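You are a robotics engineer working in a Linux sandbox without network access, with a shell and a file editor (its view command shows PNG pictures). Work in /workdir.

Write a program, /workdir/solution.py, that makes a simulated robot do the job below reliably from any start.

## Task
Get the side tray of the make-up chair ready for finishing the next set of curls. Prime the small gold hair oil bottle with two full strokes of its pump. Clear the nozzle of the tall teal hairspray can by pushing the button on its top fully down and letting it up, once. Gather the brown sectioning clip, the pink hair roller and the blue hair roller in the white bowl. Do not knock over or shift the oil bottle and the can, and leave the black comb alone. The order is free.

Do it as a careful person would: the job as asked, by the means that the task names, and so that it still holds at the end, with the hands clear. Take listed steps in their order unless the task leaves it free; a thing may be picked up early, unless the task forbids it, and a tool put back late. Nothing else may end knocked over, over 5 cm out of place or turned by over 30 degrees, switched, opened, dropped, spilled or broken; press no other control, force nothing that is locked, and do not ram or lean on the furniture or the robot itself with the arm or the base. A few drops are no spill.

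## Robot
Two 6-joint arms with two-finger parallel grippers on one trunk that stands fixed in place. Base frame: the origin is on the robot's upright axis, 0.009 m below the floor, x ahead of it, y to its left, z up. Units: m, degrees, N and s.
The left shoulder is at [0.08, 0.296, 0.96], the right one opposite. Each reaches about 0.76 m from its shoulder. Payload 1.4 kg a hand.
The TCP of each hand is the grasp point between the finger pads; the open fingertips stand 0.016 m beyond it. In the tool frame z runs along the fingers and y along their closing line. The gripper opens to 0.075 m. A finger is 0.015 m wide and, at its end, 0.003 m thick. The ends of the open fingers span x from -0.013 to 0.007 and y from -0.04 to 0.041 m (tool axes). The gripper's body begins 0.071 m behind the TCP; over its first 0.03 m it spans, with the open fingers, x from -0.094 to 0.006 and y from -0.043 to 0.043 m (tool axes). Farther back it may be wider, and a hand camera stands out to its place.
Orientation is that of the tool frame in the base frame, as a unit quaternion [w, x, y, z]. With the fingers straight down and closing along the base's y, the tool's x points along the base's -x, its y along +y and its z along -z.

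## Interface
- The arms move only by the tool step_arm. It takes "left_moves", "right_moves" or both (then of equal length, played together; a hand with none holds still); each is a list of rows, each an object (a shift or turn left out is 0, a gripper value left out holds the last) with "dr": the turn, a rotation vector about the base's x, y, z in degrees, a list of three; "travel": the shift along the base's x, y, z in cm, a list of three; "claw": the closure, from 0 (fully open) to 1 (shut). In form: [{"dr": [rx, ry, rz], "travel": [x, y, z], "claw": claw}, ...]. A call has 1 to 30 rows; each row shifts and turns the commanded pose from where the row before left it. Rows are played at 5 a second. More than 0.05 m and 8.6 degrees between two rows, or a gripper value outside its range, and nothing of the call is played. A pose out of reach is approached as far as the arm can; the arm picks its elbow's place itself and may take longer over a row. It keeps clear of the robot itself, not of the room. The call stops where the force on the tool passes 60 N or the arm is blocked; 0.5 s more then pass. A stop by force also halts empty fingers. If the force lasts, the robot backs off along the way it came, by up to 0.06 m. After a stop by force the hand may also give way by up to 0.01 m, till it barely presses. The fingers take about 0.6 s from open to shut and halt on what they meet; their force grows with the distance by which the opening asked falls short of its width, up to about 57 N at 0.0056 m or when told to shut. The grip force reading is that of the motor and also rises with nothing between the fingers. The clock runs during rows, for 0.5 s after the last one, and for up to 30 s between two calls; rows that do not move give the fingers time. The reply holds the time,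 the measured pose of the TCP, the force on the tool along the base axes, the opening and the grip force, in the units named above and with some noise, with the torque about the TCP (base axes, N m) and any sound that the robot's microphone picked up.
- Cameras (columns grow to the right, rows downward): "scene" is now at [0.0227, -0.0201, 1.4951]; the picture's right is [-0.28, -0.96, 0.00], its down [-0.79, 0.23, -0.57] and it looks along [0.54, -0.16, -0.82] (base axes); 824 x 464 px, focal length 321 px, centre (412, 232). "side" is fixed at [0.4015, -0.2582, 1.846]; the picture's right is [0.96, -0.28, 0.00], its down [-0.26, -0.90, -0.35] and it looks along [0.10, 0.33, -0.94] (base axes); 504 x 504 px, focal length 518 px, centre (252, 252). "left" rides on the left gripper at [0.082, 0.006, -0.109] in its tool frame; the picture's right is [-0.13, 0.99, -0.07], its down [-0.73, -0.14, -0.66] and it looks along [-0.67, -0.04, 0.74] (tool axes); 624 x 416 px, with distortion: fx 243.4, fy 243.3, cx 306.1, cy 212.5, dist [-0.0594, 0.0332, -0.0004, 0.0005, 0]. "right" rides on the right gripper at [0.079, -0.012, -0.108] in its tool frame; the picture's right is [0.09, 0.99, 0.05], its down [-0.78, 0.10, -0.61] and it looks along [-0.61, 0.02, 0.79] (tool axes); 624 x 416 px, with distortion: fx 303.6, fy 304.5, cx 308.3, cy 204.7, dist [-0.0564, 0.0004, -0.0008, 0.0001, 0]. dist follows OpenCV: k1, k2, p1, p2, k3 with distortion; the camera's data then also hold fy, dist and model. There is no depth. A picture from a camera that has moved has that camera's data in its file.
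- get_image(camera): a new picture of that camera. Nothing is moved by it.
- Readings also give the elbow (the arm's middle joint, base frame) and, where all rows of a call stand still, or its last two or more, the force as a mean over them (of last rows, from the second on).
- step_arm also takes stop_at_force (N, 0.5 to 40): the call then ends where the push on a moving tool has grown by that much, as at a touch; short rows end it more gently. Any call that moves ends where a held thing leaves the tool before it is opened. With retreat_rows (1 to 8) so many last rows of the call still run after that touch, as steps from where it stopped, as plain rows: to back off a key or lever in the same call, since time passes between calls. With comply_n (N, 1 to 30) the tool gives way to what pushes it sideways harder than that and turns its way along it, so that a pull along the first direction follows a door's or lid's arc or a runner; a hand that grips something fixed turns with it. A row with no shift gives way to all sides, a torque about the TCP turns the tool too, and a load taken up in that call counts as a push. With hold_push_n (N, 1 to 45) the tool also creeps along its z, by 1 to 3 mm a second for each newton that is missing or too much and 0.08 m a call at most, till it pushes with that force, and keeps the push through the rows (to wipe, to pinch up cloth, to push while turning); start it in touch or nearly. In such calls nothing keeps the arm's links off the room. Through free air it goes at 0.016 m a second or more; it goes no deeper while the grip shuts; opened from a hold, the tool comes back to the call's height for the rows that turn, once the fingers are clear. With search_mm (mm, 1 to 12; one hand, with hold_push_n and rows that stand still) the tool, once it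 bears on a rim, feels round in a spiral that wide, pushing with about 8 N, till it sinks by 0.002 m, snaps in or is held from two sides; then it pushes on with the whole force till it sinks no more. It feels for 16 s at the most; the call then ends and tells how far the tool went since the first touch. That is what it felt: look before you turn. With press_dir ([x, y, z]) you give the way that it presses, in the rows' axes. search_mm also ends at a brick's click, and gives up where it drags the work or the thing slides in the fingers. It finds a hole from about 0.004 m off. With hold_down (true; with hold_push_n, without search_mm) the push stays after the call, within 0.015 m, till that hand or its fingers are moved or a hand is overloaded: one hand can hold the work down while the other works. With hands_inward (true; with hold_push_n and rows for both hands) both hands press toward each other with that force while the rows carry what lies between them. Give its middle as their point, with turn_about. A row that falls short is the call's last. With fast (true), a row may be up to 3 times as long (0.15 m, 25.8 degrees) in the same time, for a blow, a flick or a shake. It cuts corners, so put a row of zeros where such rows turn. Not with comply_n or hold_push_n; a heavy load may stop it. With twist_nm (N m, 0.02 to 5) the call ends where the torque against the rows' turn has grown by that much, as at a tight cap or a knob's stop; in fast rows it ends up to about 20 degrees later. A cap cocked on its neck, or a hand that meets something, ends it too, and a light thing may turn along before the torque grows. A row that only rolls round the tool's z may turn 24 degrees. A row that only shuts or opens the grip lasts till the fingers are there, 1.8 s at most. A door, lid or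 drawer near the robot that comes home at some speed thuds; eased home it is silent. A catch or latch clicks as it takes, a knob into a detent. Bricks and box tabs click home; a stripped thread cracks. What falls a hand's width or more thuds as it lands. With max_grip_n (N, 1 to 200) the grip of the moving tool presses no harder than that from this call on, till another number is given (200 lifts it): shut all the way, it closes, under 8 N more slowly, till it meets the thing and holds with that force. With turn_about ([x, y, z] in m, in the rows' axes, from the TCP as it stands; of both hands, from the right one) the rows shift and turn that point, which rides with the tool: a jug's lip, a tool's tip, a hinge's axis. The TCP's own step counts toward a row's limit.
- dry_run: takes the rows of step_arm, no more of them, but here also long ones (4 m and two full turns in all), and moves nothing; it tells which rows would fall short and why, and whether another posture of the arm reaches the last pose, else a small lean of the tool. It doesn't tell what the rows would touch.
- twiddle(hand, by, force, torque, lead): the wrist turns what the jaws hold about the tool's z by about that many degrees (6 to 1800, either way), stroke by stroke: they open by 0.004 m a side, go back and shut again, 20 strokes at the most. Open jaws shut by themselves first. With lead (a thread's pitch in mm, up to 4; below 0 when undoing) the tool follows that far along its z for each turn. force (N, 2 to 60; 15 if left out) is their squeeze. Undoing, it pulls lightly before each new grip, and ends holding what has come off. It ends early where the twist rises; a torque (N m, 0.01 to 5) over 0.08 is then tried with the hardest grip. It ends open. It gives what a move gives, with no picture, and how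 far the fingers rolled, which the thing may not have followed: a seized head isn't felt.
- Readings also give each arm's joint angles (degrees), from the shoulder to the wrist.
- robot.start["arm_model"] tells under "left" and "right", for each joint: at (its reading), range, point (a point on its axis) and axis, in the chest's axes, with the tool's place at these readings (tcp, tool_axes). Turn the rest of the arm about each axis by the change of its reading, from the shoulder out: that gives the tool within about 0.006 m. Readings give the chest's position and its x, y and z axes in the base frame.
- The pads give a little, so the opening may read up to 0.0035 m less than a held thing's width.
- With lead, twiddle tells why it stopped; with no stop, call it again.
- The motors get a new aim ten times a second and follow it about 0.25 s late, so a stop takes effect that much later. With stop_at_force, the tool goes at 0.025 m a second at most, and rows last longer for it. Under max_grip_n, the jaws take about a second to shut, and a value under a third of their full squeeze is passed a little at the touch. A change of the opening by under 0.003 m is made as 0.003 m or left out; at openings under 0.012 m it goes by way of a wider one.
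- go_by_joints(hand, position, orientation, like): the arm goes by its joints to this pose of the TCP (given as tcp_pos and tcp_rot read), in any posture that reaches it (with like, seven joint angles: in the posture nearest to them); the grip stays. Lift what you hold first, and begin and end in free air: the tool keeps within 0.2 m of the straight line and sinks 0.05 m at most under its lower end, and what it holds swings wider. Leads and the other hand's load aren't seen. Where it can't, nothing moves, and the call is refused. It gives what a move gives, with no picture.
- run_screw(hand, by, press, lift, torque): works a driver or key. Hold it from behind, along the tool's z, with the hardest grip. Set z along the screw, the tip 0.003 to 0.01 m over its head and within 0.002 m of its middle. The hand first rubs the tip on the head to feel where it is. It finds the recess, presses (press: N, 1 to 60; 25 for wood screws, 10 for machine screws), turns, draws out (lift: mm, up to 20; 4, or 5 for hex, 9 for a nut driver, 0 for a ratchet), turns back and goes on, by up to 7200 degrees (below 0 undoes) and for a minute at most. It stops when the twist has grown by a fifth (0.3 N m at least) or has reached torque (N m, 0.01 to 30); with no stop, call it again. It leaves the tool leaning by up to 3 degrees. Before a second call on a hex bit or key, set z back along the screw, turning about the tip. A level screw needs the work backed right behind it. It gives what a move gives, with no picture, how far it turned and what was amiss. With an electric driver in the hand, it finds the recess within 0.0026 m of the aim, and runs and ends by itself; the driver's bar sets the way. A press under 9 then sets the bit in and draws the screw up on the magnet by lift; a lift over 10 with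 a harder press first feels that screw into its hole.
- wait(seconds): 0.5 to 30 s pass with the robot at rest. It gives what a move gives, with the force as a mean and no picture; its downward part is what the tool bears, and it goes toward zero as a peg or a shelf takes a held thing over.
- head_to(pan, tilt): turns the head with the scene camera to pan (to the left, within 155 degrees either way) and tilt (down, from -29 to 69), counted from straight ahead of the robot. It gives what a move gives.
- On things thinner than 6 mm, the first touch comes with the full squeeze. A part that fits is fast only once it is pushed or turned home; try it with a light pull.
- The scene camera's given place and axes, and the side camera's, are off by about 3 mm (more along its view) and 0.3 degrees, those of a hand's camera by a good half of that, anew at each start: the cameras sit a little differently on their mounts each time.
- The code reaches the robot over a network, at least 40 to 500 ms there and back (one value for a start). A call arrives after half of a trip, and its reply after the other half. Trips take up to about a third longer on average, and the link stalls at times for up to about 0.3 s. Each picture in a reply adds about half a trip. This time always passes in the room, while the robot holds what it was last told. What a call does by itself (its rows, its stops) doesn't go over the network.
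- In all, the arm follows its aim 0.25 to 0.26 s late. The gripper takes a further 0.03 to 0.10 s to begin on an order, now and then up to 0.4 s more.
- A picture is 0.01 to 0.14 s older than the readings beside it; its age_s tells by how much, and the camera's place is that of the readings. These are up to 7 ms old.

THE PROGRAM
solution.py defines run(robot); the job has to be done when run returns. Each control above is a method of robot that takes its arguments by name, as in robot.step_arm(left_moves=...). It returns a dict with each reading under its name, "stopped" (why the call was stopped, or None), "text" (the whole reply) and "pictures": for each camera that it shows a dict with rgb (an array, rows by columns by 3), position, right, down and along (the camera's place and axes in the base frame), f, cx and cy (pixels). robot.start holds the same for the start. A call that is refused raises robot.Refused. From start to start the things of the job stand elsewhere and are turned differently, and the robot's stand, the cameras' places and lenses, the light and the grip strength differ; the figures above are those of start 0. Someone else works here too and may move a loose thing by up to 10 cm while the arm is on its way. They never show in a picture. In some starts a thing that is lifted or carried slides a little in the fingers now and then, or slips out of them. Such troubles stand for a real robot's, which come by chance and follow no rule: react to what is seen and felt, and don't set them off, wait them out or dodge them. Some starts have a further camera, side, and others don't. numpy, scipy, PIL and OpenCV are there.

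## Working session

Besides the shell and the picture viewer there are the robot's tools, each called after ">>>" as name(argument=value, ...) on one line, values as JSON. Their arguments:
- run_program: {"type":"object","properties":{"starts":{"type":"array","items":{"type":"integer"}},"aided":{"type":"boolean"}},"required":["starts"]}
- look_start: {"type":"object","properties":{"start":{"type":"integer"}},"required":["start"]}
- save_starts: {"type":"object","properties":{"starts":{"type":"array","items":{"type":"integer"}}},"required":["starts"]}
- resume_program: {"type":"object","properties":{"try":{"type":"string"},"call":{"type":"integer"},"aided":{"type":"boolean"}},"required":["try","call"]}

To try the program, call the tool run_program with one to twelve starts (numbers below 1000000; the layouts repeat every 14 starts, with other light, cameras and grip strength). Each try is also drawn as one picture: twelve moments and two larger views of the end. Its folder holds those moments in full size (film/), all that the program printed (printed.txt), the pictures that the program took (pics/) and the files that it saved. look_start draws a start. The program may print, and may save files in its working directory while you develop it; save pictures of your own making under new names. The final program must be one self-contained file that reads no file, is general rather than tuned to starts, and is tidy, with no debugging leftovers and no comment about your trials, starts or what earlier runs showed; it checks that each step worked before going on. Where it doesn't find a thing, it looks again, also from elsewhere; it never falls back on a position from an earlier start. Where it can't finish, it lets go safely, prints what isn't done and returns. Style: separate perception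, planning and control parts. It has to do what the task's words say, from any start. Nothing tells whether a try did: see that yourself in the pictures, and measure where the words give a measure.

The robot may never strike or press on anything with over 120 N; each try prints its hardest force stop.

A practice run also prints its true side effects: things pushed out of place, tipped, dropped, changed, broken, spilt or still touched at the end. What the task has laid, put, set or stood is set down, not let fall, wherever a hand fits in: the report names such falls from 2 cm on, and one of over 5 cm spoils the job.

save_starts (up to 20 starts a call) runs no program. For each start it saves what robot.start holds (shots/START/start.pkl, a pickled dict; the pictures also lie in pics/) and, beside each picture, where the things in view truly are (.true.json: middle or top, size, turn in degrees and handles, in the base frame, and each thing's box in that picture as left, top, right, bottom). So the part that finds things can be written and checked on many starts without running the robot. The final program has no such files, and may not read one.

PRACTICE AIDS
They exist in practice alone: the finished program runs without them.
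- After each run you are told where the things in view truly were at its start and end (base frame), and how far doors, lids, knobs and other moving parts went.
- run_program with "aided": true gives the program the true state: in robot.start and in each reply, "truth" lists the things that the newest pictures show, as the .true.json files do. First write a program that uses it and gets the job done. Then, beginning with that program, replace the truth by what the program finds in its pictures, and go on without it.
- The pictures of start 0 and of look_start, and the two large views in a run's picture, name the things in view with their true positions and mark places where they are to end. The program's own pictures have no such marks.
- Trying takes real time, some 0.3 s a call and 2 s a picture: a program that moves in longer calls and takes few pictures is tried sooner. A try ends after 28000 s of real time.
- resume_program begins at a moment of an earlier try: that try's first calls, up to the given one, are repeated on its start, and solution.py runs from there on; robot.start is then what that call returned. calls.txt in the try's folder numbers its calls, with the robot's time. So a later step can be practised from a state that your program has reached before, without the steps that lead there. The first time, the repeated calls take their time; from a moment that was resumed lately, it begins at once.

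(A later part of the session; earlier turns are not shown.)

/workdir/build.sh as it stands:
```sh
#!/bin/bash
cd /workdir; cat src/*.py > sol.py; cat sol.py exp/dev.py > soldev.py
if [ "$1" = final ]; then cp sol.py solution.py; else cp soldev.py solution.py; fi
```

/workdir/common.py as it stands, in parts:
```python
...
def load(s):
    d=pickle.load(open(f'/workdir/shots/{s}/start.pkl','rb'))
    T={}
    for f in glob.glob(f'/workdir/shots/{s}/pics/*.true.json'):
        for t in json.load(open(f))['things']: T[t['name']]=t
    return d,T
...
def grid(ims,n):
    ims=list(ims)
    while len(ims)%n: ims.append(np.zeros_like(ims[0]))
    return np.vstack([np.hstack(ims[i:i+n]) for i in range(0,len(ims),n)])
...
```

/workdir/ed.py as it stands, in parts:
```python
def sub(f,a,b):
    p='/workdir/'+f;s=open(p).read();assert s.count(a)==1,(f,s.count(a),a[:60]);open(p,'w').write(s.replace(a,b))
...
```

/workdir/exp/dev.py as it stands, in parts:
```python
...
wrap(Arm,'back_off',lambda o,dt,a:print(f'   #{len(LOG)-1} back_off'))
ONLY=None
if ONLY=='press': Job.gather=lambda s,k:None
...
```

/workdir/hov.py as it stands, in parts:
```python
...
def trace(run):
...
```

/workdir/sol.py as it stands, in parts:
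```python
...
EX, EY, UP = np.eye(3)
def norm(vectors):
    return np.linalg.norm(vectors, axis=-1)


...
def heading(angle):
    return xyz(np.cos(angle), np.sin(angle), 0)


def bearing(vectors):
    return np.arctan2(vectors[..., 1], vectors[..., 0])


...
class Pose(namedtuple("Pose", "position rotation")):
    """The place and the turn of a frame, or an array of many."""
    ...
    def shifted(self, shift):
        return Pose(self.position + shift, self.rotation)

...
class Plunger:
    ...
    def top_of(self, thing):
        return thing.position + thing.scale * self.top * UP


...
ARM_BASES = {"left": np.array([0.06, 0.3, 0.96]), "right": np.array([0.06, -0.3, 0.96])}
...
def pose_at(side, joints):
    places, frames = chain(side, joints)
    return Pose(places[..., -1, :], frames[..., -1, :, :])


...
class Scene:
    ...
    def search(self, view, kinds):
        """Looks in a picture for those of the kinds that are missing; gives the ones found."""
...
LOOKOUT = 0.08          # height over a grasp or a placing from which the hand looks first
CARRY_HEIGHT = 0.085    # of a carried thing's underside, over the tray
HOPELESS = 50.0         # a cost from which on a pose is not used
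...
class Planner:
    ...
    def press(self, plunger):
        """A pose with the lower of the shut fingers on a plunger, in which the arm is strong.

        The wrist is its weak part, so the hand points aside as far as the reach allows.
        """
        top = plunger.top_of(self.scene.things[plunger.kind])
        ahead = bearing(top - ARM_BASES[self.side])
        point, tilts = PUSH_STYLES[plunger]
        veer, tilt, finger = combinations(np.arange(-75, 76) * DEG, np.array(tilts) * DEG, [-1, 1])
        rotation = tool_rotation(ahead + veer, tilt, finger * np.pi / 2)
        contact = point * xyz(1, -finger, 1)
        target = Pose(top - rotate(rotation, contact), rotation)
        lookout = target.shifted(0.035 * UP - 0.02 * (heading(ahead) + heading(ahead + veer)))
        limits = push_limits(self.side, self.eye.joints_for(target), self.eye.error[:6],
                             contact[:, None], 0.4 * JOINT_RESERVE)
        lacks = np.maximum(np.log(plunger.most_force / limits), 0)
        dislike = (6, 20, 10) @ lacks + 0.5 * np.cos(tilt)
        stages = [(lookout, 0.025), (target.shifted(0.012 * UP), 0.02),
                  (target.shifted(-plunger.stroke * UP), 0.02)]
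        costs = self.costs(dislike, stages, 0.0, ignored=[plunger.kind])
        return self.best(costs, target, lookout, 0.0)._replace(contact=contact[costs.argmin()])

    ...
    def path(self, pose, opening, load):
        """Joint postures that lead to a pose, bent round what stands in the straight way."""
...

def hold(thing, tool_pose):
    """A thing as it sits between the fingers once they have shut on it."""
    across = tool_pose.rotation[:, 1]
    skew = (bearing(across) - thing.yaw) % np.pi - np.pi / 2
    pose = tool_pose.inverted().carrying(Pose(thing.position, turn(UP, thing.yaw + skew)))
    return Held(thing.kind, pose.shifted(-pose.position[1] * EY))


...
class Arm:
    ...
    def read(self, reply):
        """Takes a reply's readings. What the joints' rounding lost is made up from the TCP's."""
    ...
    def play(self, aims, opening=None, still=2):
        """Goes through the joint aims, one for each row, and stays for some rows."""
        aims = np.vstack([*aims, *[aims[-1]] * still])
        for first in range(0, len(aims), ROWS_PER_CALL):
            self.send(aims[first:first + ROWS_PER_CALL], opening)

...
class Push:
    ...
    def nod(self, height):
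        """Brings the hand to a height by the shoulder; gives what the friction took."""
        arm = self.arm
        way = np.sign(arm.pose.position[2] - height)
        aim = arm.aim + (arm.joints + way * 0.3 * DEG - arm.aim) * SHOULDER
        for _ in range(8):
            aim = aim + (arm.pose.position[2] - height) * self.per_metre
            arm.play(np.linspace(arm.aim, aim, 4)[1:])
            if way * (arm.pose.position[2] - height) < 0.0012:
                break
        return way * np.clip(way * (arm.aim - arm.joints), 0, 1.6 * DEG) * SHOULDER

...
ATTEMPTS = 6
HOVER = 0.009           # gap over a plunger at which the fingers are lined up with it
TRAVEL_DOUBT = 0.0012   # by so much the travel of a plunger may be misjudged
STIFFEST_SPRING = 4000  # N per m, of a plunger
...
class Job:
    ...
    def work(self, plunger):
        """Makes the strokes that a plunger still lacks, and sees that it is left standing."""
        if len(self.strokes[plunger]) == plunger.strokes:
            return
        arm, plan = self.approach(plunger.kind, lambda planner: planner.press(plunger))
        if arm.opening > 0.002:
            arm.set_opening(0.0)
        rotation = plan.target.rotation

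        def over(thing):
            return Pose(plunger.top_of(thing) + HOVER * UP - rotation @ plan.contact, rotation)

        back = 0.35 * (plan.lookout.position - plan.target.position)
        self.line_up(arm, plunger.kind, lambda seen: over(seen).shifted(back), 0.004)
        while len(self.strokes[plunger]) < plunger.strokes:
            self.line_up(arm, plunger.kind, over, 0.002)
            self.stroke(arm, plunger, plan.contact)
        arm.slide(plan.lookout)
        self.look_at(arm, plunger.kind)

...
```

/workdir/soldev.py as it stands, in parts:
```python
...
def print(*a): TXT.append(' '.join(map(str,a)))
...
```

```bash
cd /workdir && cat > dips.py <<'E'
import re,sys,glob,os
from hov import *
rows=[]
for pat in sys.argv[1:]:
  for d in sorted(glob.glob('runs/'+pat)):
    if not os.path.exists(d+'/dev.txt'): continue
    run=os.path.basename(d);t=trace(run);lines=open(d+'/dev.txt').read().split('\n');prev=0
    for j,l in enumerate(lines):
        m=re.match(r'\s*#(\d+) (\w+)',l)
        if not m: continue
        i=int(m[1])
        if m[2]=='settle' and any('tip' in x for x in lines[j+1:j+4]):
            e=np.array(re.search(r'settle \[([^\]]*)\]',l)[1].split(),float)
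            tip=[x for x in lines[j+1:j+4] if 'tip' in x][0];tip=np.array(re.search(r'\[([^\]]*)\]',tip)[1].split(),float)
            zs=[pose_at(t[k][0],t[k][2]).position[2]*1000 for k in range(prev+1,i+1) if k in t]
            dz=np.array(zs)-zs[-1]+e[2]
            rows.append((dz.min(),run,i,'button' if zs[-1]>980 else 'pump','far' if np.hypot(*tip[:2])>6 else 'near',dz))
        prev=i
rows.sort(key=lambda r:r[0])
for r in rows[:25]: print(*r[1:])
a=np.array([r[0] for r in rows]);print(len(a),np.percentile(a,[1,5,10,25,50]),'calls',np.mean([len(r[-1]) for r in rows]))
E
OMP_NUM_THREADS=1 python dips.py '031*' '040*' '041*'
```

```text
041_start86 12 pump far [-22.1  -7.1   1.8]
040_start42 60 button far [  3.    1.3 -13.   -6.5  -1.3]
031_start44 17 pump far [-11.4  -7.    2.7   7.3   9.2]
031_start42 14 pump near [-4.3 -0.7 -9.7 -7.9  3.8]
041_start61 62 button near [-3.6 -1.5 -9.5 -5.2  2.4]
031_start44 77 button near [-2.1 -9.4 -8.3 -6.1  0.6]
041_start86 22 pump near [-9.  -8.8 -0.6]
031_start39 32 pump near [-8.4 -3.1  4.3 -0.3]
041_start59 66 button near [14.9  0.6 -5.2 -8.2 -7.7]
041_start70 34 pump near [-7.  -8.1 -5.2  1. ]
031_start36 13 pump near [ 0.6 -7.9  3.6  2.3  3. ]
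040_start72 60 button near [ 0.7 -2.4 -5.9 -4.  -7.9]
031_start38 40 pump near [-7.9 -3.8  0.5]
031_start39 63 button near [18.4  0.8 -7.8 -7.7  2.2]
040_start53 46 button near [ 0.9 -2.7 -7.8 -7.1 -1.4]
031_start43 64 button near [ 2.7 -3.5 -7.5 -1.6  0.7]
031_start38 11 pump far [-7.  -7.5 -1.8]
031_start44 29 pump near [-7.4 -4.7  7.7  7.6  5.7]
041_start60 32 pump near [-7.2 -2.8  0.7]
041_start59 60 button far [-7.1 -1.1]
040_start50 13 pump near [ 2.4 -2.3 -2.4 -7.1 -5. ]
031_start38 70 button near [-7.  -0.6]
031_start44 11 pump far [ 5.8  2.4 -3.6 -3.3 -6.8]
040_start72 63 button near [-6.6  1.3]
040_start52 81 button near [-6.6 -3.4 -3.4 -1.5 -2. ]
139 [-12.4  -8.5  -7.8  -5.1  -0.8] calls 2.906474820143885
```

View /workdir/runs/042_start213/film.png

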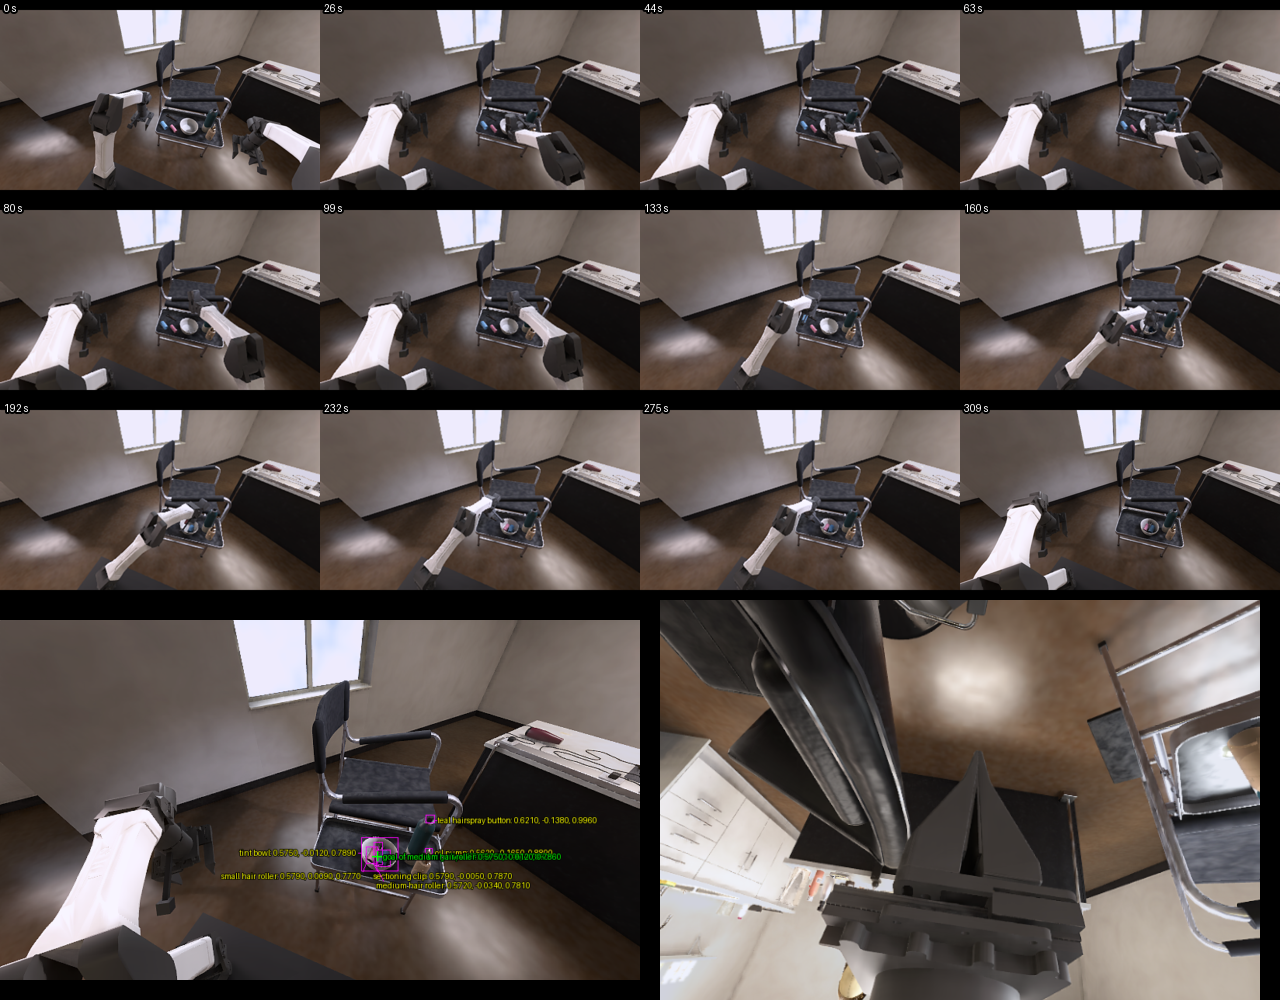

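```bash
cd /workdir && grep -n go_by runs/042_start213/calls.txt; ls runs/042_start213/pics/*.png | xargs -n1 basename | tr '\n' ' '; OMP_NUM_THREADS=1 python - <<'E'
from common import *
fs=sorted(glob.glob('runs/042_start213/pics/*.png'))[-24:]
ims=[]
for f in fs:
    im=cv2.resize(cv2.imread(f),(312,208),interpolation=cv2.INTER_AREA);cv2.putText(im,f.split('/')[-1][:-4],(4,16),0,.5,(0,255,255),1);ims.append(im)
cv2.imwrite('v/a.png',grid(ims,5))
E
```

```text
129:129 244.8 s go_by_joints
000_left.png 000_right.png 000_scene.png 000_side.png 004_right.png 007_right.png 010_right.png 013_right.png 017_right.png 020_right.png 022_right.png 025_right.png 030_right.png 035_right.png 037_right.png 040_right.png 042_right.png 049_right.png 051_right.png 055_right.png 057_right.png 063_right.png 066_right.png 068_right.png 071_right.png 073_right.png 081_right.png 085_left.png 088_left.png 090_left.png 094_left.png 103_left.png 112_left.png 115_left.png 118_left.png 127_left.png 137_left.png 139_left.png 142_left.png 146_left.png 151_left.png 162_left.png 165_left.png 168_left.png 176_left.png 187_left.png 189_left.png 
```

View /workdir/v/a.png

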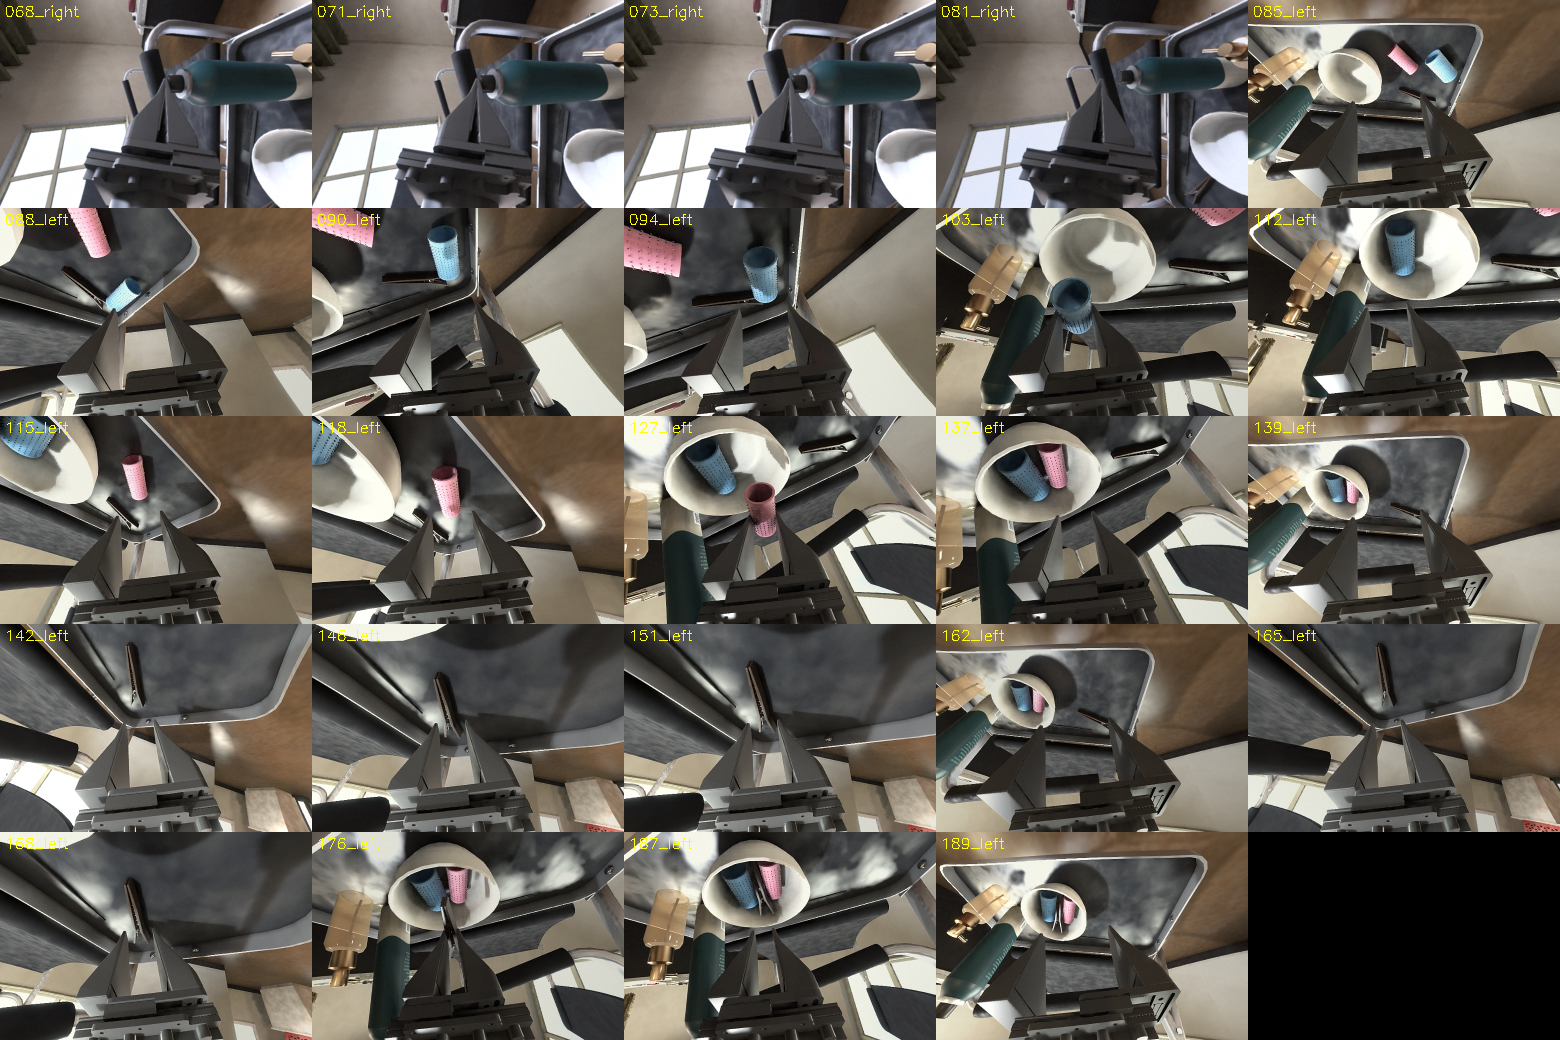

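```bash
cd /workdir && cp -r src exp/src_v3 && cat ed.py && python - <<'E'
from ed import *
sub(T,'''HOVER = 0.009           # gap over a plunger at which the fingers are lined up with it
''','')
sub(P,'''CARRY_HEIGHT = 0.085 ''','''HOVER = 0.018           # gap over a plunger while lining up; the joints jerk by less than this
CARRY_HEIGHT = 0.085 ''')
sub(T,'''        rotation = plan.target.rotation

        def over(thing):
            return Pose(plunger.top_of(thing) + HOVER * UP - rotation @ plan.contact, rotation)

        back = 0.35 * (plan.lookout.position - plan.target.position)
''','''
        def over(thing):
            return hovering(plan, plunger.top_of(thing))

        back = 0.25 * (plan.lookout.position - plan.target.position)
''')
sub(P,'''def hold(thing, tool_pose):''','''def hovering(plan, top):
    """The pose over a plunger's top from which the shoulder alone brings the finger onto it."""
    out, rotation = top - ARM_BASES[plan.side], plan.target.rotation
    rise = UP - out[2] / norm(out[:2]) * heading(bearing(out))
    return Pose(top + HOVER * rise - rotation @ plan.contact, rotation)


def hold(thing, tool_pose):''')
sub(P,'lookout = target.shifted(0.035 * UP - 0.02','lookout = target.shifted(0.04 * UP - 0.02')
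sub(P,'(target.shifted(0.012 * UP), 0.02),','(target.shifted(HOVER * UP), 0.02),')
sub(C,'arm.play(np.linspace(arm.aim, aim, 4)[1:])','arm.play(np.linspace(arm.aim, aim, 5)[1:])')
E
sed -i "s/^ONLY=None/ONLY='press'/" exp/dev.py && ./build.sh && cat pv.sh
```

```text
def sub(f,a,b):
    p='/workdir/'+f;s=open(p).read();assert s.count(a)==1,(f,s.count(a),a[:60]);open(p,'w').write(s.replace(a,b))
def between(f,a,b,new):
    p='/workdir/'+f;s=open(p).read();assert s.count(a)==1,(f,s.count(a),a);i=s.index(a);j=s.index(b,i+1) if b else len(s);open(p,'w').write(s[:i]+new+s[j:])
H,S,A,V,SC,P,C,T=['src/'+x for x in '00_head.py 10_shapes.py 12_arm_model.py 20_vision.py 25_scene.py 30_planning.py 40_control.py 50_task.py'.split()]
#!/bin/bash
for r in "$@"; do echo "== $r"; grep -E "push|tip|^[a-oq-z]" /workdir/runs/$r/dev.txt | sed -E 's/ +/ /g; s/\[ /[/g; s/ scale.*//' | awk '/push/{printf "\n%s",$0;next}{printf " |%s",$0}' | cut -c1-220; echo; done
```

>>> run_program(starts=[212,61,59,44,42,86], aided=true)

```text
start 212: the program ran to its end; ended at 172 s after 90 calls; force stops 0; side effects: none; picture: runs/043_start212/film.png
truly, at the start (base frame, m): oil pump middle [0.707, -0.054, 0.899], slid to -0.0 (shut 0.0, open 0.007); teal hairspray button middle [0.73, 0.006, 1.006], slid to -0.0 (shut 0.0, open 0.003); sectioning clip middle [0.568, 0.211, 0.776], turned 137.0 degrees; tint bowl middle [0.608, 0.069, 0.8], turned 96.0 degrees; small hair roller middle [0.504, 0.117, 0.783], turned 96.0 degrees; medium hair roller middle [0.45, 0.177, 0.787], turned 96.0 degrees; brown clip jaw middle [0.575, 0.22, 0.776], turned to -0.0 degrees (shut 0.0, open 32.0); tail comb middle [0.664, 0.179, 0.771], turned 136.0 degrees; hair oil bottle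 middle [0.706, -0.056, 0.828], turned 126.0 degrees; firm hold hairspray can middle [0.73, 0.006, 0.883], turned 68.0 degrees
truly, at the end (base frame, m): oil pump middle [0.707, -0.054, 0.899], slid to -0.0 (shut 0.0, open 0.007); teal hairspray button middle [0.73, 0.006, 1.006], slid to -0.0 (shut 0.0, open 0.003); sectioning clip middle [0.568, 0.211, 0.776], turned 137.0 degrees; tint bowl middle [0.608, 0.069, 0.8], turned 96.0 degrees; small hair roller middle [0.504, 0.117, 0.783], turned 96.0 degrees; medium hair roller middle [0.45, 0.177, 0.787], turned 96.0 degrees; brown clip jaw middle [0.575, 0.22, 0.776], turned to -0.0 degrees (shut 0.0, open 32.0)
truly, parts that move: oil pump slides from 0 (shut) to 7 (open) mm: -0 at the start, -0 to 1.5 on the way, -0 at the end; teal hairspray button slides from 0 (shut) to 3 (open) mm: -0 at the start, -0 to 0.8 on the way, -0 at the end; brown clip jaw turns from 0 (shut) to 32 (open) degrees: -0 at the start, -0 to -0 on the way, -0 at the end
Not done: the oil pump got 0 of 2 sure full strokes; the blue hair roller is not seen in the bowl; the pink hair roller is not seen in the bowl; the brown secti

start 61: the program ran to its end; ended at 150 s after 88 calls; force stops 0; side effects: none; picture: runs/043_start61/film.png
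truly, at the start (base frame, m): oil pump middle [0.539, -0.058, 0.895], slid to -0.0 (shut 0.0, open 0.007); teal hairspray button middle [0.561, 0.002, 1.002], slid to -0.0 (shut 0.0, open 0.003); sectioning clip middle [0.372, 0.185, 0.771], turned -30.0 degrees; tint bowl middle [0.439, 0.065, 0.795], turned 95.0 degrees; small hair roller middle [0.337, 0.114, 0.778], turned 95.0 degrees; medium hair roller middle [0.283, 0.174, 0.782], turned 95.0 degrees; brown clip jaw middle [0.368, 0.175, 0.771], turned to -0.0 degrees (shut 0.0, open 32.0); tail comb middle [0.496, 0.175, 0.767], turned 135.0 degrees; hair oil bottle middle [0.537, -0.06, 0.824], turned 125.0 degrees; firm hold hairspray can middle [0.561, 0.002, 0.878], turned 67.0 degrees
truly, at the end (base frame, m): oil pump middle [0.535, -0.059, 0.895], slid to -0.0 (shut 0.0, open 0.007); teal hairspray button middle [0.561, 0.002, 1.002], slid to -0.0 (shut 0.0, open 0.003); sectioning clip middle [0.372, 0.185, 0.771], turned -30.0 degrees; tint bowl middle [0.439, 0.065, 0.795], turned 95.0 degrees; small hair roller middle [0.337, 0.114, 0.778], turned 95.0 degrees; medium hair roller middle [0.283, 0.174, 0.782], turned 95.0 degrees; brown clip jaw middle [0.368, 0.175, 0.771], turned to -0.0 degrees (shut 0.0, open 32.0); tail comb middle [0.496, 0.175, 0.767], turned 135.0 degrees
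truly, parts that move: oil pump slides from 0 (shut) to 7 (open) mm: -0 at the start, -0 to 5.5 on the way, -0 at the end; teal hairspray button slides from 0 (shut) to 3 (open) mm: -0 at the start, -0 to 3 on the way, -0 at the end; brown clip jaw turns from 0 (shut) to 32 (open) degrees: -0 at the start, -0 to -0 on the way, -0 at the end
Not done: the blue hair roller is not seen in the bowl; the pink hair roller is not seen in the bowl; the brown sectioning clip is not seen in the bowl

start 59: the program ran to its end; ended at 171 s after 81 calls; force stops 0; side effects: none; picture: runs/043_start59/film.png
truly, at the start (base frame, m): oil pump middle [0.562, -0.165, 0.889], slid to -0.0 (shut 0.0, open 0.007); teal hairspray button middle [0.621, -0.138, 0.996], slid to -0.0 (shut 0.0, open 0.003); sectioning clip middle [0.638, 0.147, 0.766], turned 69.0 degrees; tint bowl middle [0.578, -0.007, 0.789], turned 51.0 degrees; small hair roller middle [0.539, 0.1, 0.773], turned 51.0 degrees; medium hair roller middle [0.542, 0.18, 0.776], turned 51.0 degrees; hair oil bottle middle [0.56, -0.164, 0.818], turned 81.0 degrees; firm hold hairspray can middle [0.621, -0.138, 0.872], turned 23.0 degrees; brown clip jaw middle [0.649, 0.144, 0.766], turned to -0.0 degrees (shut 0.0, open 32.0); tail comb middle [0.695, 0.031, 0.761], turned 91.0 degrees
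truly, at the end (base frame, m): oil pump middle [0.56, -0.165, 0.889], slid to -0.0 (shut 0.0, open 0.007); teal hairspray button middle [0.621, -0.138, 0.996], slid to -0.0 (shut 0.0, open 0.003); sectioning clip middle [0.638, 0.147, 0.766], turned 69.0 degrees; tint bowl middle [0.578, -0.007, 0.789], turned 51.0 degrees; small hair roller middle [0.539, 0.1, 0.773], turned 51.0 degrees; medium hair roller middle [0.542, 0.18, 0.776], turned 51.0 degrees
truly, parts that move: oil pump slides from 0 (shut) to 7 (open) mm: -0 at the start, -0 to 7 on the way, -0 at the end; teal hairspray button slides from 0 (shut) to 3 (open) mm: -0 at the start, -0 to 3 on the way, -0 at the end; brown clip jaw turns from 0 (shut) to 32 (open) degrees: -0 at the start, -0 to -0 on the way, -0 at the end
Not done: the blue hair roller is not seen in the bowl; the pink hair roller is not seen in the bowl; the brown sectioning clip is not seen in the bowl

start 44: the program ran to its end; ended at 176 s after 97 calls; force stops 0; side effects: none; picture: runs/043_start44/film.png
truly, at the start (base frame, m): oil pump middle [0.707, -0.054, 0.899], slid to -0.0 (shut 0.0, open 0.007); teal hairspray button middle [0.73, 0.006, 1.006], slid to -0.0 (shut 0.0, open 0.003); sectioning clip middle [0.568, 0.211, 0.776], turned 137.0 degrees; tint bowl middle [0.608, 0.069, 0.8], turned 96.0 degrees; small hair roller middle [0.504, 0.117, 0.783], turned 96.0 degrees; medium hair roller middle [0.45, 0.177, 0.787], turned 96.0 degrees; brown clip jaw middle [0.575, 0.22, 0.776], turned to -0.0 degrees (shut 0.0, open 32.0); tail comb middle [0.664, 0.179, 0.771], turned 136.0 degrees; hair oil bottle middle [0.706, -0.056, 0.828], turned 126.0 degrees; firm hold hairspray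 can middle [0.73, 0.006, 0.883], turned 68.0 degrees
truly, at the end (base frame, m): oil pump middle [0.707, -0.053, 0.899], slid to -0.0 (shut 0.0, open 0.007); teal hairspray button middle [0.73, 0.006, 1.006], slid to -0.0 (shut 0.0, open 0.003); sectioning clip middle [0.568, 0.211, 0.776], turned 137.0 degrees; tint bowl middle [0.608, 0.069, 0.8], turned 96.0 degrees; small hair roller middle [0.504, 0.117, 0.783], turned 96.0 degrees; medium hair roller middle [0.45, 0.177, 0.787], turned 96.0 degrees; brown clip jaw middle [0.575, 0.22, 0.776], turned to -0.0 degrees (shut 0.0, open 32.0)
truly, parts that move: oil pump slides from 0 (shut) to 7 (open) mm: -0 at the start, -0 to 3.3 on the way, -0 at the end; teal hairspray button slides from 0 (shut) to 3 (open) mm: -0 at the start, -0 to 3 on the way, -0 at the end; brown clip jaw turns from 0 (shut) to 32 (open) degrees: -0 at the start, -0 to -0 on the way, -0 at the end
Not done: the blue hair roller is not seen in the bowl; the pink hair roller is not seen in the bowl; the brown sectioning clip is not seen in the bowl

start 42: the program ran to its end; ended at 159 s after 79 calls; force stops 0; side effects: none; picture: runs/043_start42/film.png
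truly, at the start (base frame, m): oil pump middle [0.682, -0.103, 0.908], slid to -0.0 (shut 0.0, open 0.007); teal hairspray button middle [0.703, -0.042, 1.014], slid to -0.0 (shut 0.0, open 0.003); sectioning clip middle [0.514, 0.134, 0.784], turned 90.0 degrees; tint bowl middle [0.579, 0.017, 0.808], turned 97.0 degrees; small hair roller middle [0.475, 0.063, 0.791], turned 97.0 degrees; medium hair roller middle [0.419, 0.121, 0.795], turned 97.0 degrees; brown clip jaw middle [0.525, 0.135, 0.784], turned to -0.0 degrees (shut 0.0, open 32.0); tail comb middle [0.632, 0.129, 0.779], turned 137.0 degrees; hair oil bottle middle [0.68, -0.105, 0.836], turned 127.0 degrees; firm hold hairspray can middle [0.703, -0.042, 0.891], turned 69.0 degrees
truly, at the end (base frame, m): oil pump middle [0.679, -0.103, 0.908], slid to -0.0 (shut 0.0, open 0.007); teal hairspray button middle [0.703, -0.042, 1.014], slid to -0.0 (shut 0.0, open 0.003); sectioning clip middle [0.514, 0.134, 0.784], turned 90.0 degrees; tint bowl middle [0.579, 0.017, 0.808], turned 97.0 degrees; small hair roller middle [0.475, 0.063, 0.791], turned 97.0 degrees; medium hair roller middle [0.419, 0.121, 0.795], turned 97.0 degrees; brown clip jaw middle [0.525, 0.135, 0.784], turned to -0.0 degrees (shut 0.0, open 32.0)
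truly, parts that move: oil pump slides from 0 (shut) to 7 (open) mm: -0 at the start, -0 to 3.3 on the way, -0 at the end; teal hairspray button slides from 0 (shut) to 3 (open) mm: -0 at the start, -0 to 3 on the way, -0 at the end; brown clip jaw turns from 0 (shut) to 32 (open) degrees: -0 at the start, -0 to -0 on the way, -0 at the end
Not done: the blue hair roller is not seen in the bowl; the pink hair roller is not seen in the bowl; the brown sectioning clip is not seen in the bowl

start 86: the program ran to its end; ended at 172 s after 84 calls; force stops 0; side effects: none; picture: runs/043_start86/film.png
truly, at the start (base frame, m): oil pump middle [0.707, -0.054, 0.899], slid to -0.0 (shut 0.0, open 0.007); teal hairspray button middle [0.73, 0.006, 1.006], slid to -0.0 (shut 0.0, open 0.003); sectioning clip middle [0.568, 0.211, 0.776], turned 137.0 degrees; tint bowl middle [0.608, 0.069, 0.8], turned 96.0 degrees; small hair roller middle [0.504, 0.117, 0.783], turned 96.0 degrees; medium hair roller middle [0.45, 0.177, 0.787], turned 96.0 degrees; brown clip jaw middle [0.575, 0.22, 0.776], turned to -0.0 degrees (shut 0.0, open 32.0); tail comb middle [0.664, 0.179, 0.771], turned 136.0 degrees; hair oil bottle middle [0.706, -0.056, 0.828], turned 126.0 degrees; firm hold hairspray can middle [0.73, 0.006, 0.883], turned 68.0 degrees
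truly, at the end (base frame, m): oil pump middle [0.707, -0.054, 0.899], slid to -0.0 (shut 0.0, open 0.007); teal hairspray button middle [0.73, 0.006, 1.006], slid to -0.0 (shut 0.0, open 0.003); sectioning clip middle [0.568, 0.211, 0.776], turned 137.0 degrees; tint bowl middle [0.608, 0.069, 0.8], turned 96.0 degrees; small hair roller middle [0.504, 0.117, 0.783], turned 96.0 degrees; medium hair roller middle [0.45, 0.177, 0.787], turned 96.0 degrees; brown clip jaw middle [0.575, 0.22, 0.776], turned to -0.0 degrees (shut 0.0, open 32.0)
truly, parts that move: oil pump slides from 0 (shut) to 7 (open) mm: -0 at the start, -0 to 7 on the way, -0 at the end; teal hairspray button slides from 0 (shut) to 3 (open) mm: -0 at the start, -0 to 3 on the way, -0 at the end; brown clip jaw turns from 0 (shut) to 32 (open) degrees: -0 at the start, -0 to -0 on the way, -0 at the end
Not done: the blue hair roller is not seen in the bowl; the pink hair roller is not seen in the bowl; the brown sectioning clip is not seen in the bowl
```

```bash
cd /workdir && ./pv.sh 043_start212 043_start44; grep -h "^plan" runs/043_start212/dev.txt; OMP_NUM_THREADS=1 python dips.py '043*' | head -6; for r in runs/043*; do grep -A3 " nod" $r/dev.txt | grep -E "nod|tip" | sed -E 's/ +/ /g; s/scale.*//' | tr '\n' ';' | cut -c1-330; echo; done;  OMP_NUM_THREADS=1 python - <<'E'
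import pickle,glob
for f in sorted(glob.glob('runs/043*/log.pkl')):
    L=pickle.load(open(f,'rb'));out=[];last=0
    for i,(n,k,o) in enumerate(L):
        t={t['name']:t for t in o.get('truth',[])}
        b=t.get('teal hairspray button',{}).get('now')
        if n=='get_image' or b is None: continue
        if b>0.00005 or last>0.00005 or 'heard' in o: out.append(f'{i}:{b*1000:.1f}'+('*' if o.get('heard')=='click' else o.get('heard','')))
        last=b
    print(f[5:-8],' '.join(out)[:170])
E
```

```text
== 043_start212
 | tip [-4.9 0.1 22. ] | tip [-7.4 -4.4 29. ] | tip [0.4 4. 13.4] | tip [1. 0.3 18.9]
 #24 push 0.0/18,33 F [-6.24, -4.09, 2.18] lag [-0. 1.3 -0.9 0.2 0.1 0.1] [(-0.0, [0.706, -0.056, 0.909])] | tip [-0.6 -1.6 1.2]
 #26 push 5.9/18,33 F [-3.89, -1.93, 8.59] lag [-0. 3.4 3.2 5.3 -1.6 1.6] [(-0.0, [0.706, -0.056, 0.909])] | tip [-0.6 -1.5 0.7]
 #28 push 11.9/18,33 F [3.72, 2.96, 12.82] lag [-0. 6.4 3.7 12.6 -2.7 3.5] [(-0.0, [0.706, -0.055, 0.909])] | tip [-0.7 -1.5 0.3]
 #30 push 17.8/18,33 F [2.7, 2.07, 18.35] lag [0. 9. 5.9 16.4 -4.1 4.8] [(0.0015, [0.706, -0.055, 0.908])] | tip [-0.9 -1.4 -1.5]
 #32 push 43.8*36.23/18,33 F [-1.52, -0.61, 16.02] lag [0. 7.5 3.9 14. -3. 3.7] [(0.0005, [0.706, -0.055, 0.909])]
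 #35 push 0.0/18,33 F [6.39, 4.77, -2.7] lag [0. -1.1 0.2 -0.3 0.1 -0.1] [(-0.0, [0.706, -0.055, 0.909])] | tip [1. 1.7 17.8]
 #42 push 0.0/18,32 F [-7.69, -4.52, 2.12] lag [-0. 0.8 0.2 -0.4 -0. 0.2] [(-0.0, [0.706, -0.055, 0.909])] | tip [0.2 0.7 1.2]
 #44 push 5.9/18,32 F [-2.35, -1.55, 6.99] lag [0. 3.1 3. 5.1 -1.4 1.6] [(-0.0, [0.707, -0.055, 0.909])] | tip [0.5 1. 0.7]
 #46 push 11.7/18,32 F [-1.24, -1.0, 13.17] lag [-0. 5.8 4.7 10.2 -2.9 3.1] [(-0.0, [0.706, -0.055, 0.909])] | tip [0. 0.8 0.4]
 #48 push 17.6/18,32 F [0.79, 0.56, 18.16] lag [-0. 8.5 5.9 15.9 -4.1 4.3] [(0.0012, [0.706, -0.055, 0.908])] | tip [-0.2 0.7 -1. ]
 #50 push 45.6*35.67/18,32 F [1.83, 0.59, 13.85] lag [-0.1 7.1 3.4 14. -3. 3.8] [(-0.0, [0.706, -0.055, 0.909])]
 #55 push 0.0/18,32 F [7.68, 5.08, -2.51] lag [-0.1 -1.8 1.1 -0.4 -0.3 -0. ] [(-0.0, [0.705, -0.055, 0.909])] | tip [-33.3 -17.4 50.4] | tip [-11.3 -0. 29.9] | tip [-1. -0.3 18. ]
 #73 push 0.0/13,22 F [1.9, -0.42, 2.2] lag [-0. 0.8 0.1 0.4 -0. -0. ] [(-0.0, [0.73, 0.006, 1.015])] | tip [1.7 0.3 1.2]
 #75 push 4.2/13,22 F [2.94, -0.99, 5.69] lag [-0. 2.3 2.4 5.6 -0.8 0.9] [(-0.0, [0.731, 0.006, 1.015])] | tip [2.1 0.5 0.5]
 #77 push 8.4/13,22 F [-3.16, 1.29, 8.63] lag [0. 4.6 3.6 10.6 -1.5 1.9] [(-0.0, [0.73, 0.006, 1.015])] | tip [1.7 0.3 0.4]
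 #79 push 12.6/13,22 F [1.83, -0.72, 14.13] lag [-0. 6.9 4.4 16.9 -2.3 2.9] [(0.0008, [0.73, 0.006, 1.015])] | tip [1.7 0.4 -0.6]
 #81 push 26.1*24.72/13,22 F [-5.17, 2.11, 7.67] lag [0. 4.9 2.4 11.4 -1.7 2.1] [(-0.0, [0.73, 0.006, 1.015])]
 #85 push 0.0/13,22 F [2.97, -0.88, -0.57] lag [-0. -1.2 0.6 -0.7 -0. -0.1] [(-0.0, [0.73, 0.006, 1.015])] | tip [-37.8 -5.2 40. ]

== 043_start44
 | tip [-5.2 0.5 18.4] | tip [-7.5 -3.4 30.9] | tip [1. -2. 1.1] | tip [2.6 -0.6 24.5] | tip [1.5 -0.7 17. ]
 #33 push 0.0/18,32 F [1.56, 0.8, 1.24] lag [0. 0.3 0.5 -0. 0.1 0.1] [(-0.0, [0.706, -0.056, 0.909])] | tip [1.2 -1.4 0.8]
 #35 push 5.9/18,32 F [1.52, 0.54, 6.59] lag [0. 3.3 1.7 5.7 -1.2 1.3] [(-0.0, [0.706, -0.056, 0.909])] | tip [1.1 -1.5 0.3]
 #37 push 11.8/18,32 F [5.8, 3.37, 11.57] lag [0.1 6. 3.1 11.4 -2.4 2.8] [(0.0006, [0.705, -0.055, 0.909])] | tip [1. -1.4 -0.5]
 #39 push 17.7/18,32 F [-3.35, -2.39, 18.83] lag [0.1 8.3 6.1 15.3 -3.9 4.2] [(0.003, [0.706, -0.055, 0.906])] | tip [1. -1.4 -3.3]
 #41 push 36.7*35.93/18,32 F [-4.96, -3.61, 15.18] lag [-0. 6.1 5.7 11.2 -3.4 3.3] [(0.0012, [0.706, -0.055, 0.908])]
 #46 push 0.0/18,32 F [-3.19, -2.41, -1.46] lag [-0. -1.4 0.6 -0.2 -0.2 0.1] [(-0.0, [0.705, -0.055, 0.909])] | tip [1.7 0.7 23.3]
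 #53 push 0.0/18,32 F [-0.45, -0.38, 1.66] lag [-0. 0.6 0.8 0.4 -0. 0.1] [(-0.0, [0.705, -0.055, 0.909])] | tip [1.8 0.5 0.8]
 #55 push 5.9/18,32 F [2.26, 1.41, 7.02] lag [-0.1 2.4 4.3 3.9 -1.6 1.3] [(-0.0, [0.707, -0.055, 0.909])] | tip [2.3 0.7 0.4]
 #57 push 11.8/18,32 F [2.12, 0.79, 12.49] lag [-0. 5.6 4.3 11.2 -2.7 3.3] [(0.0005, [0.706, -0.055, 0.909])] | tip [1.7 0.5 -0.3]
 #59 push 17.7/18,32 F [3.03, 1.69, 17.96] lag [-0. 8.1 6.4 15.3 -4. 4.5] [(0.0033, [0.706, -0.055, 0.906])] | tip [1.7 0.6 -3.5]
 #61 push 35.6*35.59/18,32 F [1.52, 0.56, 13.95] lag [-0. 7.3 2.1 14.9 -2.6 3.9] [(0.0015, [0.704, -0.055, 0.908])]
 #66 push 0.0/18,32 F [7.8, 5.74, -1.91] lag [-0.1 -2. 1.8 -1. -0.1 -0. ] [(-0.0, [0.705, -0.054, 0.909])] | tip [-36. -15.1 48.9] | tip [-9.6 0.3 29.6] | tip [-2.2 -0.1 17.8]
 #83 push 0.0/13,22 F [-6.72, 2.46, -0.41] lag [-0.1 0.5 0.8 -0.3 0. -0.1] [(-0.0, [0.73, 0.006, 1.015])] | tip [0.5 0.6 1. ]
 #85 push 4.2/13,22 F [3.98, -1.11, 5.59] lag [0. 2.2 2. 5.6 -0.6 0.9] [(0.003, [0.731, 0.006, 1.012])] | tip [1.1 1. -2.7]
 #87 push 8.4/13,22 F [-0.6, 0.26, 8.59] lag [-0.1 4.6 3.3 10.7 -1.5 1.9] [(0.003, [0.73, 0.006, 1.012])] | tip [0.4 0.8 -2.7]
 #92 push 0.0/13,22 F [4.6, -1.46, -1.2] lag [-0.1 -1.6 1. -0.7 -0.3 -0. ] [(-0.0, [0.73, 0.006, 1.015])] | tip [-41.3 -6.5 43.1]

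plan right cost 11.75 at [ 0.698 -0.068  0.918] tilt 81 q [  6.  80.  34.  -8. -53.  78.] 0.1s
plan right cost 0.82 at [0.497 0.03  0.917] tilt 30 q [ 36.  48.  54.  49.  -7. -12.] 0.0s
plan right cost 13.91 at [ 0.695 -0.052  0.917] tilt 81 q [ 33.  81.  34.  -7.  48. -82.] 0.1s
plan right cost 13.98 at [ 0.696 -0.051  0.917] tilt 81 q [ 34.  82.  32.  -5.  49. -80.] 0.1s
plan left cost 8.72 at [0.72  0.015 1.026] tilt 69 q [-18.  60.  38.  13.   9. -87.] 0.1s
plan left cost 0.54 at [0.517 0.13  0.956] tilt 15 q [-13.  43.  53.  71.   7. -64.] 0.0s
plan left cost 8.03 at [0.717 0.015 1.026] tilt 69 q [-17.  60.  39.  12.  11. -88.] 0.1s
plan left cost 7.94 at [0.717 0.014 1.026] tilt 69 q [-18.  60.  38.  12.  11. -89.] 0.1s
plan left cost 0.54 at [0.544 0.089 0.956] tilt 15 q [-19.  49.  43.  73.  -1. -92.] 0.0s
043_start44 12 pump far [-27.5   1.3]
043_start86 11 pump far [-23.9   2.4   1.1]
043_start42 33 pump near [-16.9  -0.8]
043_start44 24 pump near [-16.6  -0.9  -0.8   8.5   6.3]
043_start44 18 pump near [ 23.9  -0.9  -1.9  -1.7 -14.1]
043_start86 19 pump near [ -4.5 -13.4  -5.2   1. ]
 #24 nod 0.6 1.33; tip [-0.6 -1.6 1.2] ; #35 nod 1.3 -1.10; #42 nod 0.7 0.77; tip [0.2 0.7 1.2] ; #55 nod -0.7 -1.60; tip [-33.3 -17.4 50.4] ; #73 nod 1.1 0.78; tip [1.7 0.3 1.2] ; #85 nod 0.2 -1.16; tip [-37.8 -5.2 40. ] ;

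 #14 nod -1.6 1.42; tip [ 0.7 1.7 -0.3] ; #25 nod 0.1 -1.26; #37 nod -1.2 0.77; tip [ 0.5 0.5 -0.3] ; #48 nod 2.1 -0.81; tip [-31.7 11.2 42.4] ; #63 nod -1.7 1.29; tip [-0.2 0.7 -0.6] ; #74 nod 2.5 -0.33; tip [-34.4 12.4 44.8] ;

 #33 nod 0.2 0.34; tip [ 1.2 -1.4 0.8] ; #46 nod 2.8 -1.36; tip [ 1.7 0.7 23.3] ; #53 nod 0.8 0.55; tip [1.8 0.5 0.8] ; #66 nod 1.9 -1.60; tip [-36. -15.1 48.9] ; #83 nod 0.4 0.53; tip [0.5 0.6 1. ] ; #92 nod 3.1 -1.60; tip [-41.3 -6.5 43.1] ;

 #14 nod 0.5 0.90; tip [0.8 0. 1.1] ; #26 nod -1.0 -1.21; tip [ 0.7 -1. 13.5] ; #36 nod -0.6 0.60; tip [0.4 0.2 0.5] ; #48 nod 0.5 -0.91; tip [-27.4 12.4 36.8] ; #68 nod -0.0 0.83; tip [-1. -0.2 0.8] ; #76 nod 0.3 -1.23; tip [-28.3 13.5 40. ] ;

 #13 nod 0.9 0.82; tip [-0.2 -0.5 2. ] ; #28 nod -0.1 -1.13; tip [ 0.2 -2.4 9.8] ; #35 nod -0.5 0.70; tip [-0.1 -1.3 1.2] ; #51 nod -0.5 -1.17; tip [-28.7 12.7 34.5] ; #73 nod 0.2 0.98; tip [ 0.2 -1. 1.2] ; #83 nod 3.2 -1.21; tip [-27.4 14.5 39.5] ;

 #24 nod 0.6 1.03; tip [ 0.8 -1.8 1. ] ; #34 nod 1.5 -1.34; #42 nod 1.1 0.73; tip [2.5 0.1 1. ] ; #53 nod 1.6 -1.60; tip [-36.3 -14.3 50.8] ; #69 nod 0.3 1.13; tip [0.9 0.5 0.8] ; #79 nod -1.1 -1.15; tip [-39.4 -7.2 46.4] ;

043_start212 79:0.8 81:-0.0*
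043_start42 65:1.6 67:3.0* 69:3.0 71:-0.0
043_start44 85:3.0* 87:3.0 89:-0.0
043_start59 70:3.0* 72:3.0 74:-0.0
043_start61 75:3.0* 77:3.0 79:-0.0
043_start86 71:2.5* 73:3.0 75:3.0 77:-0.0
```

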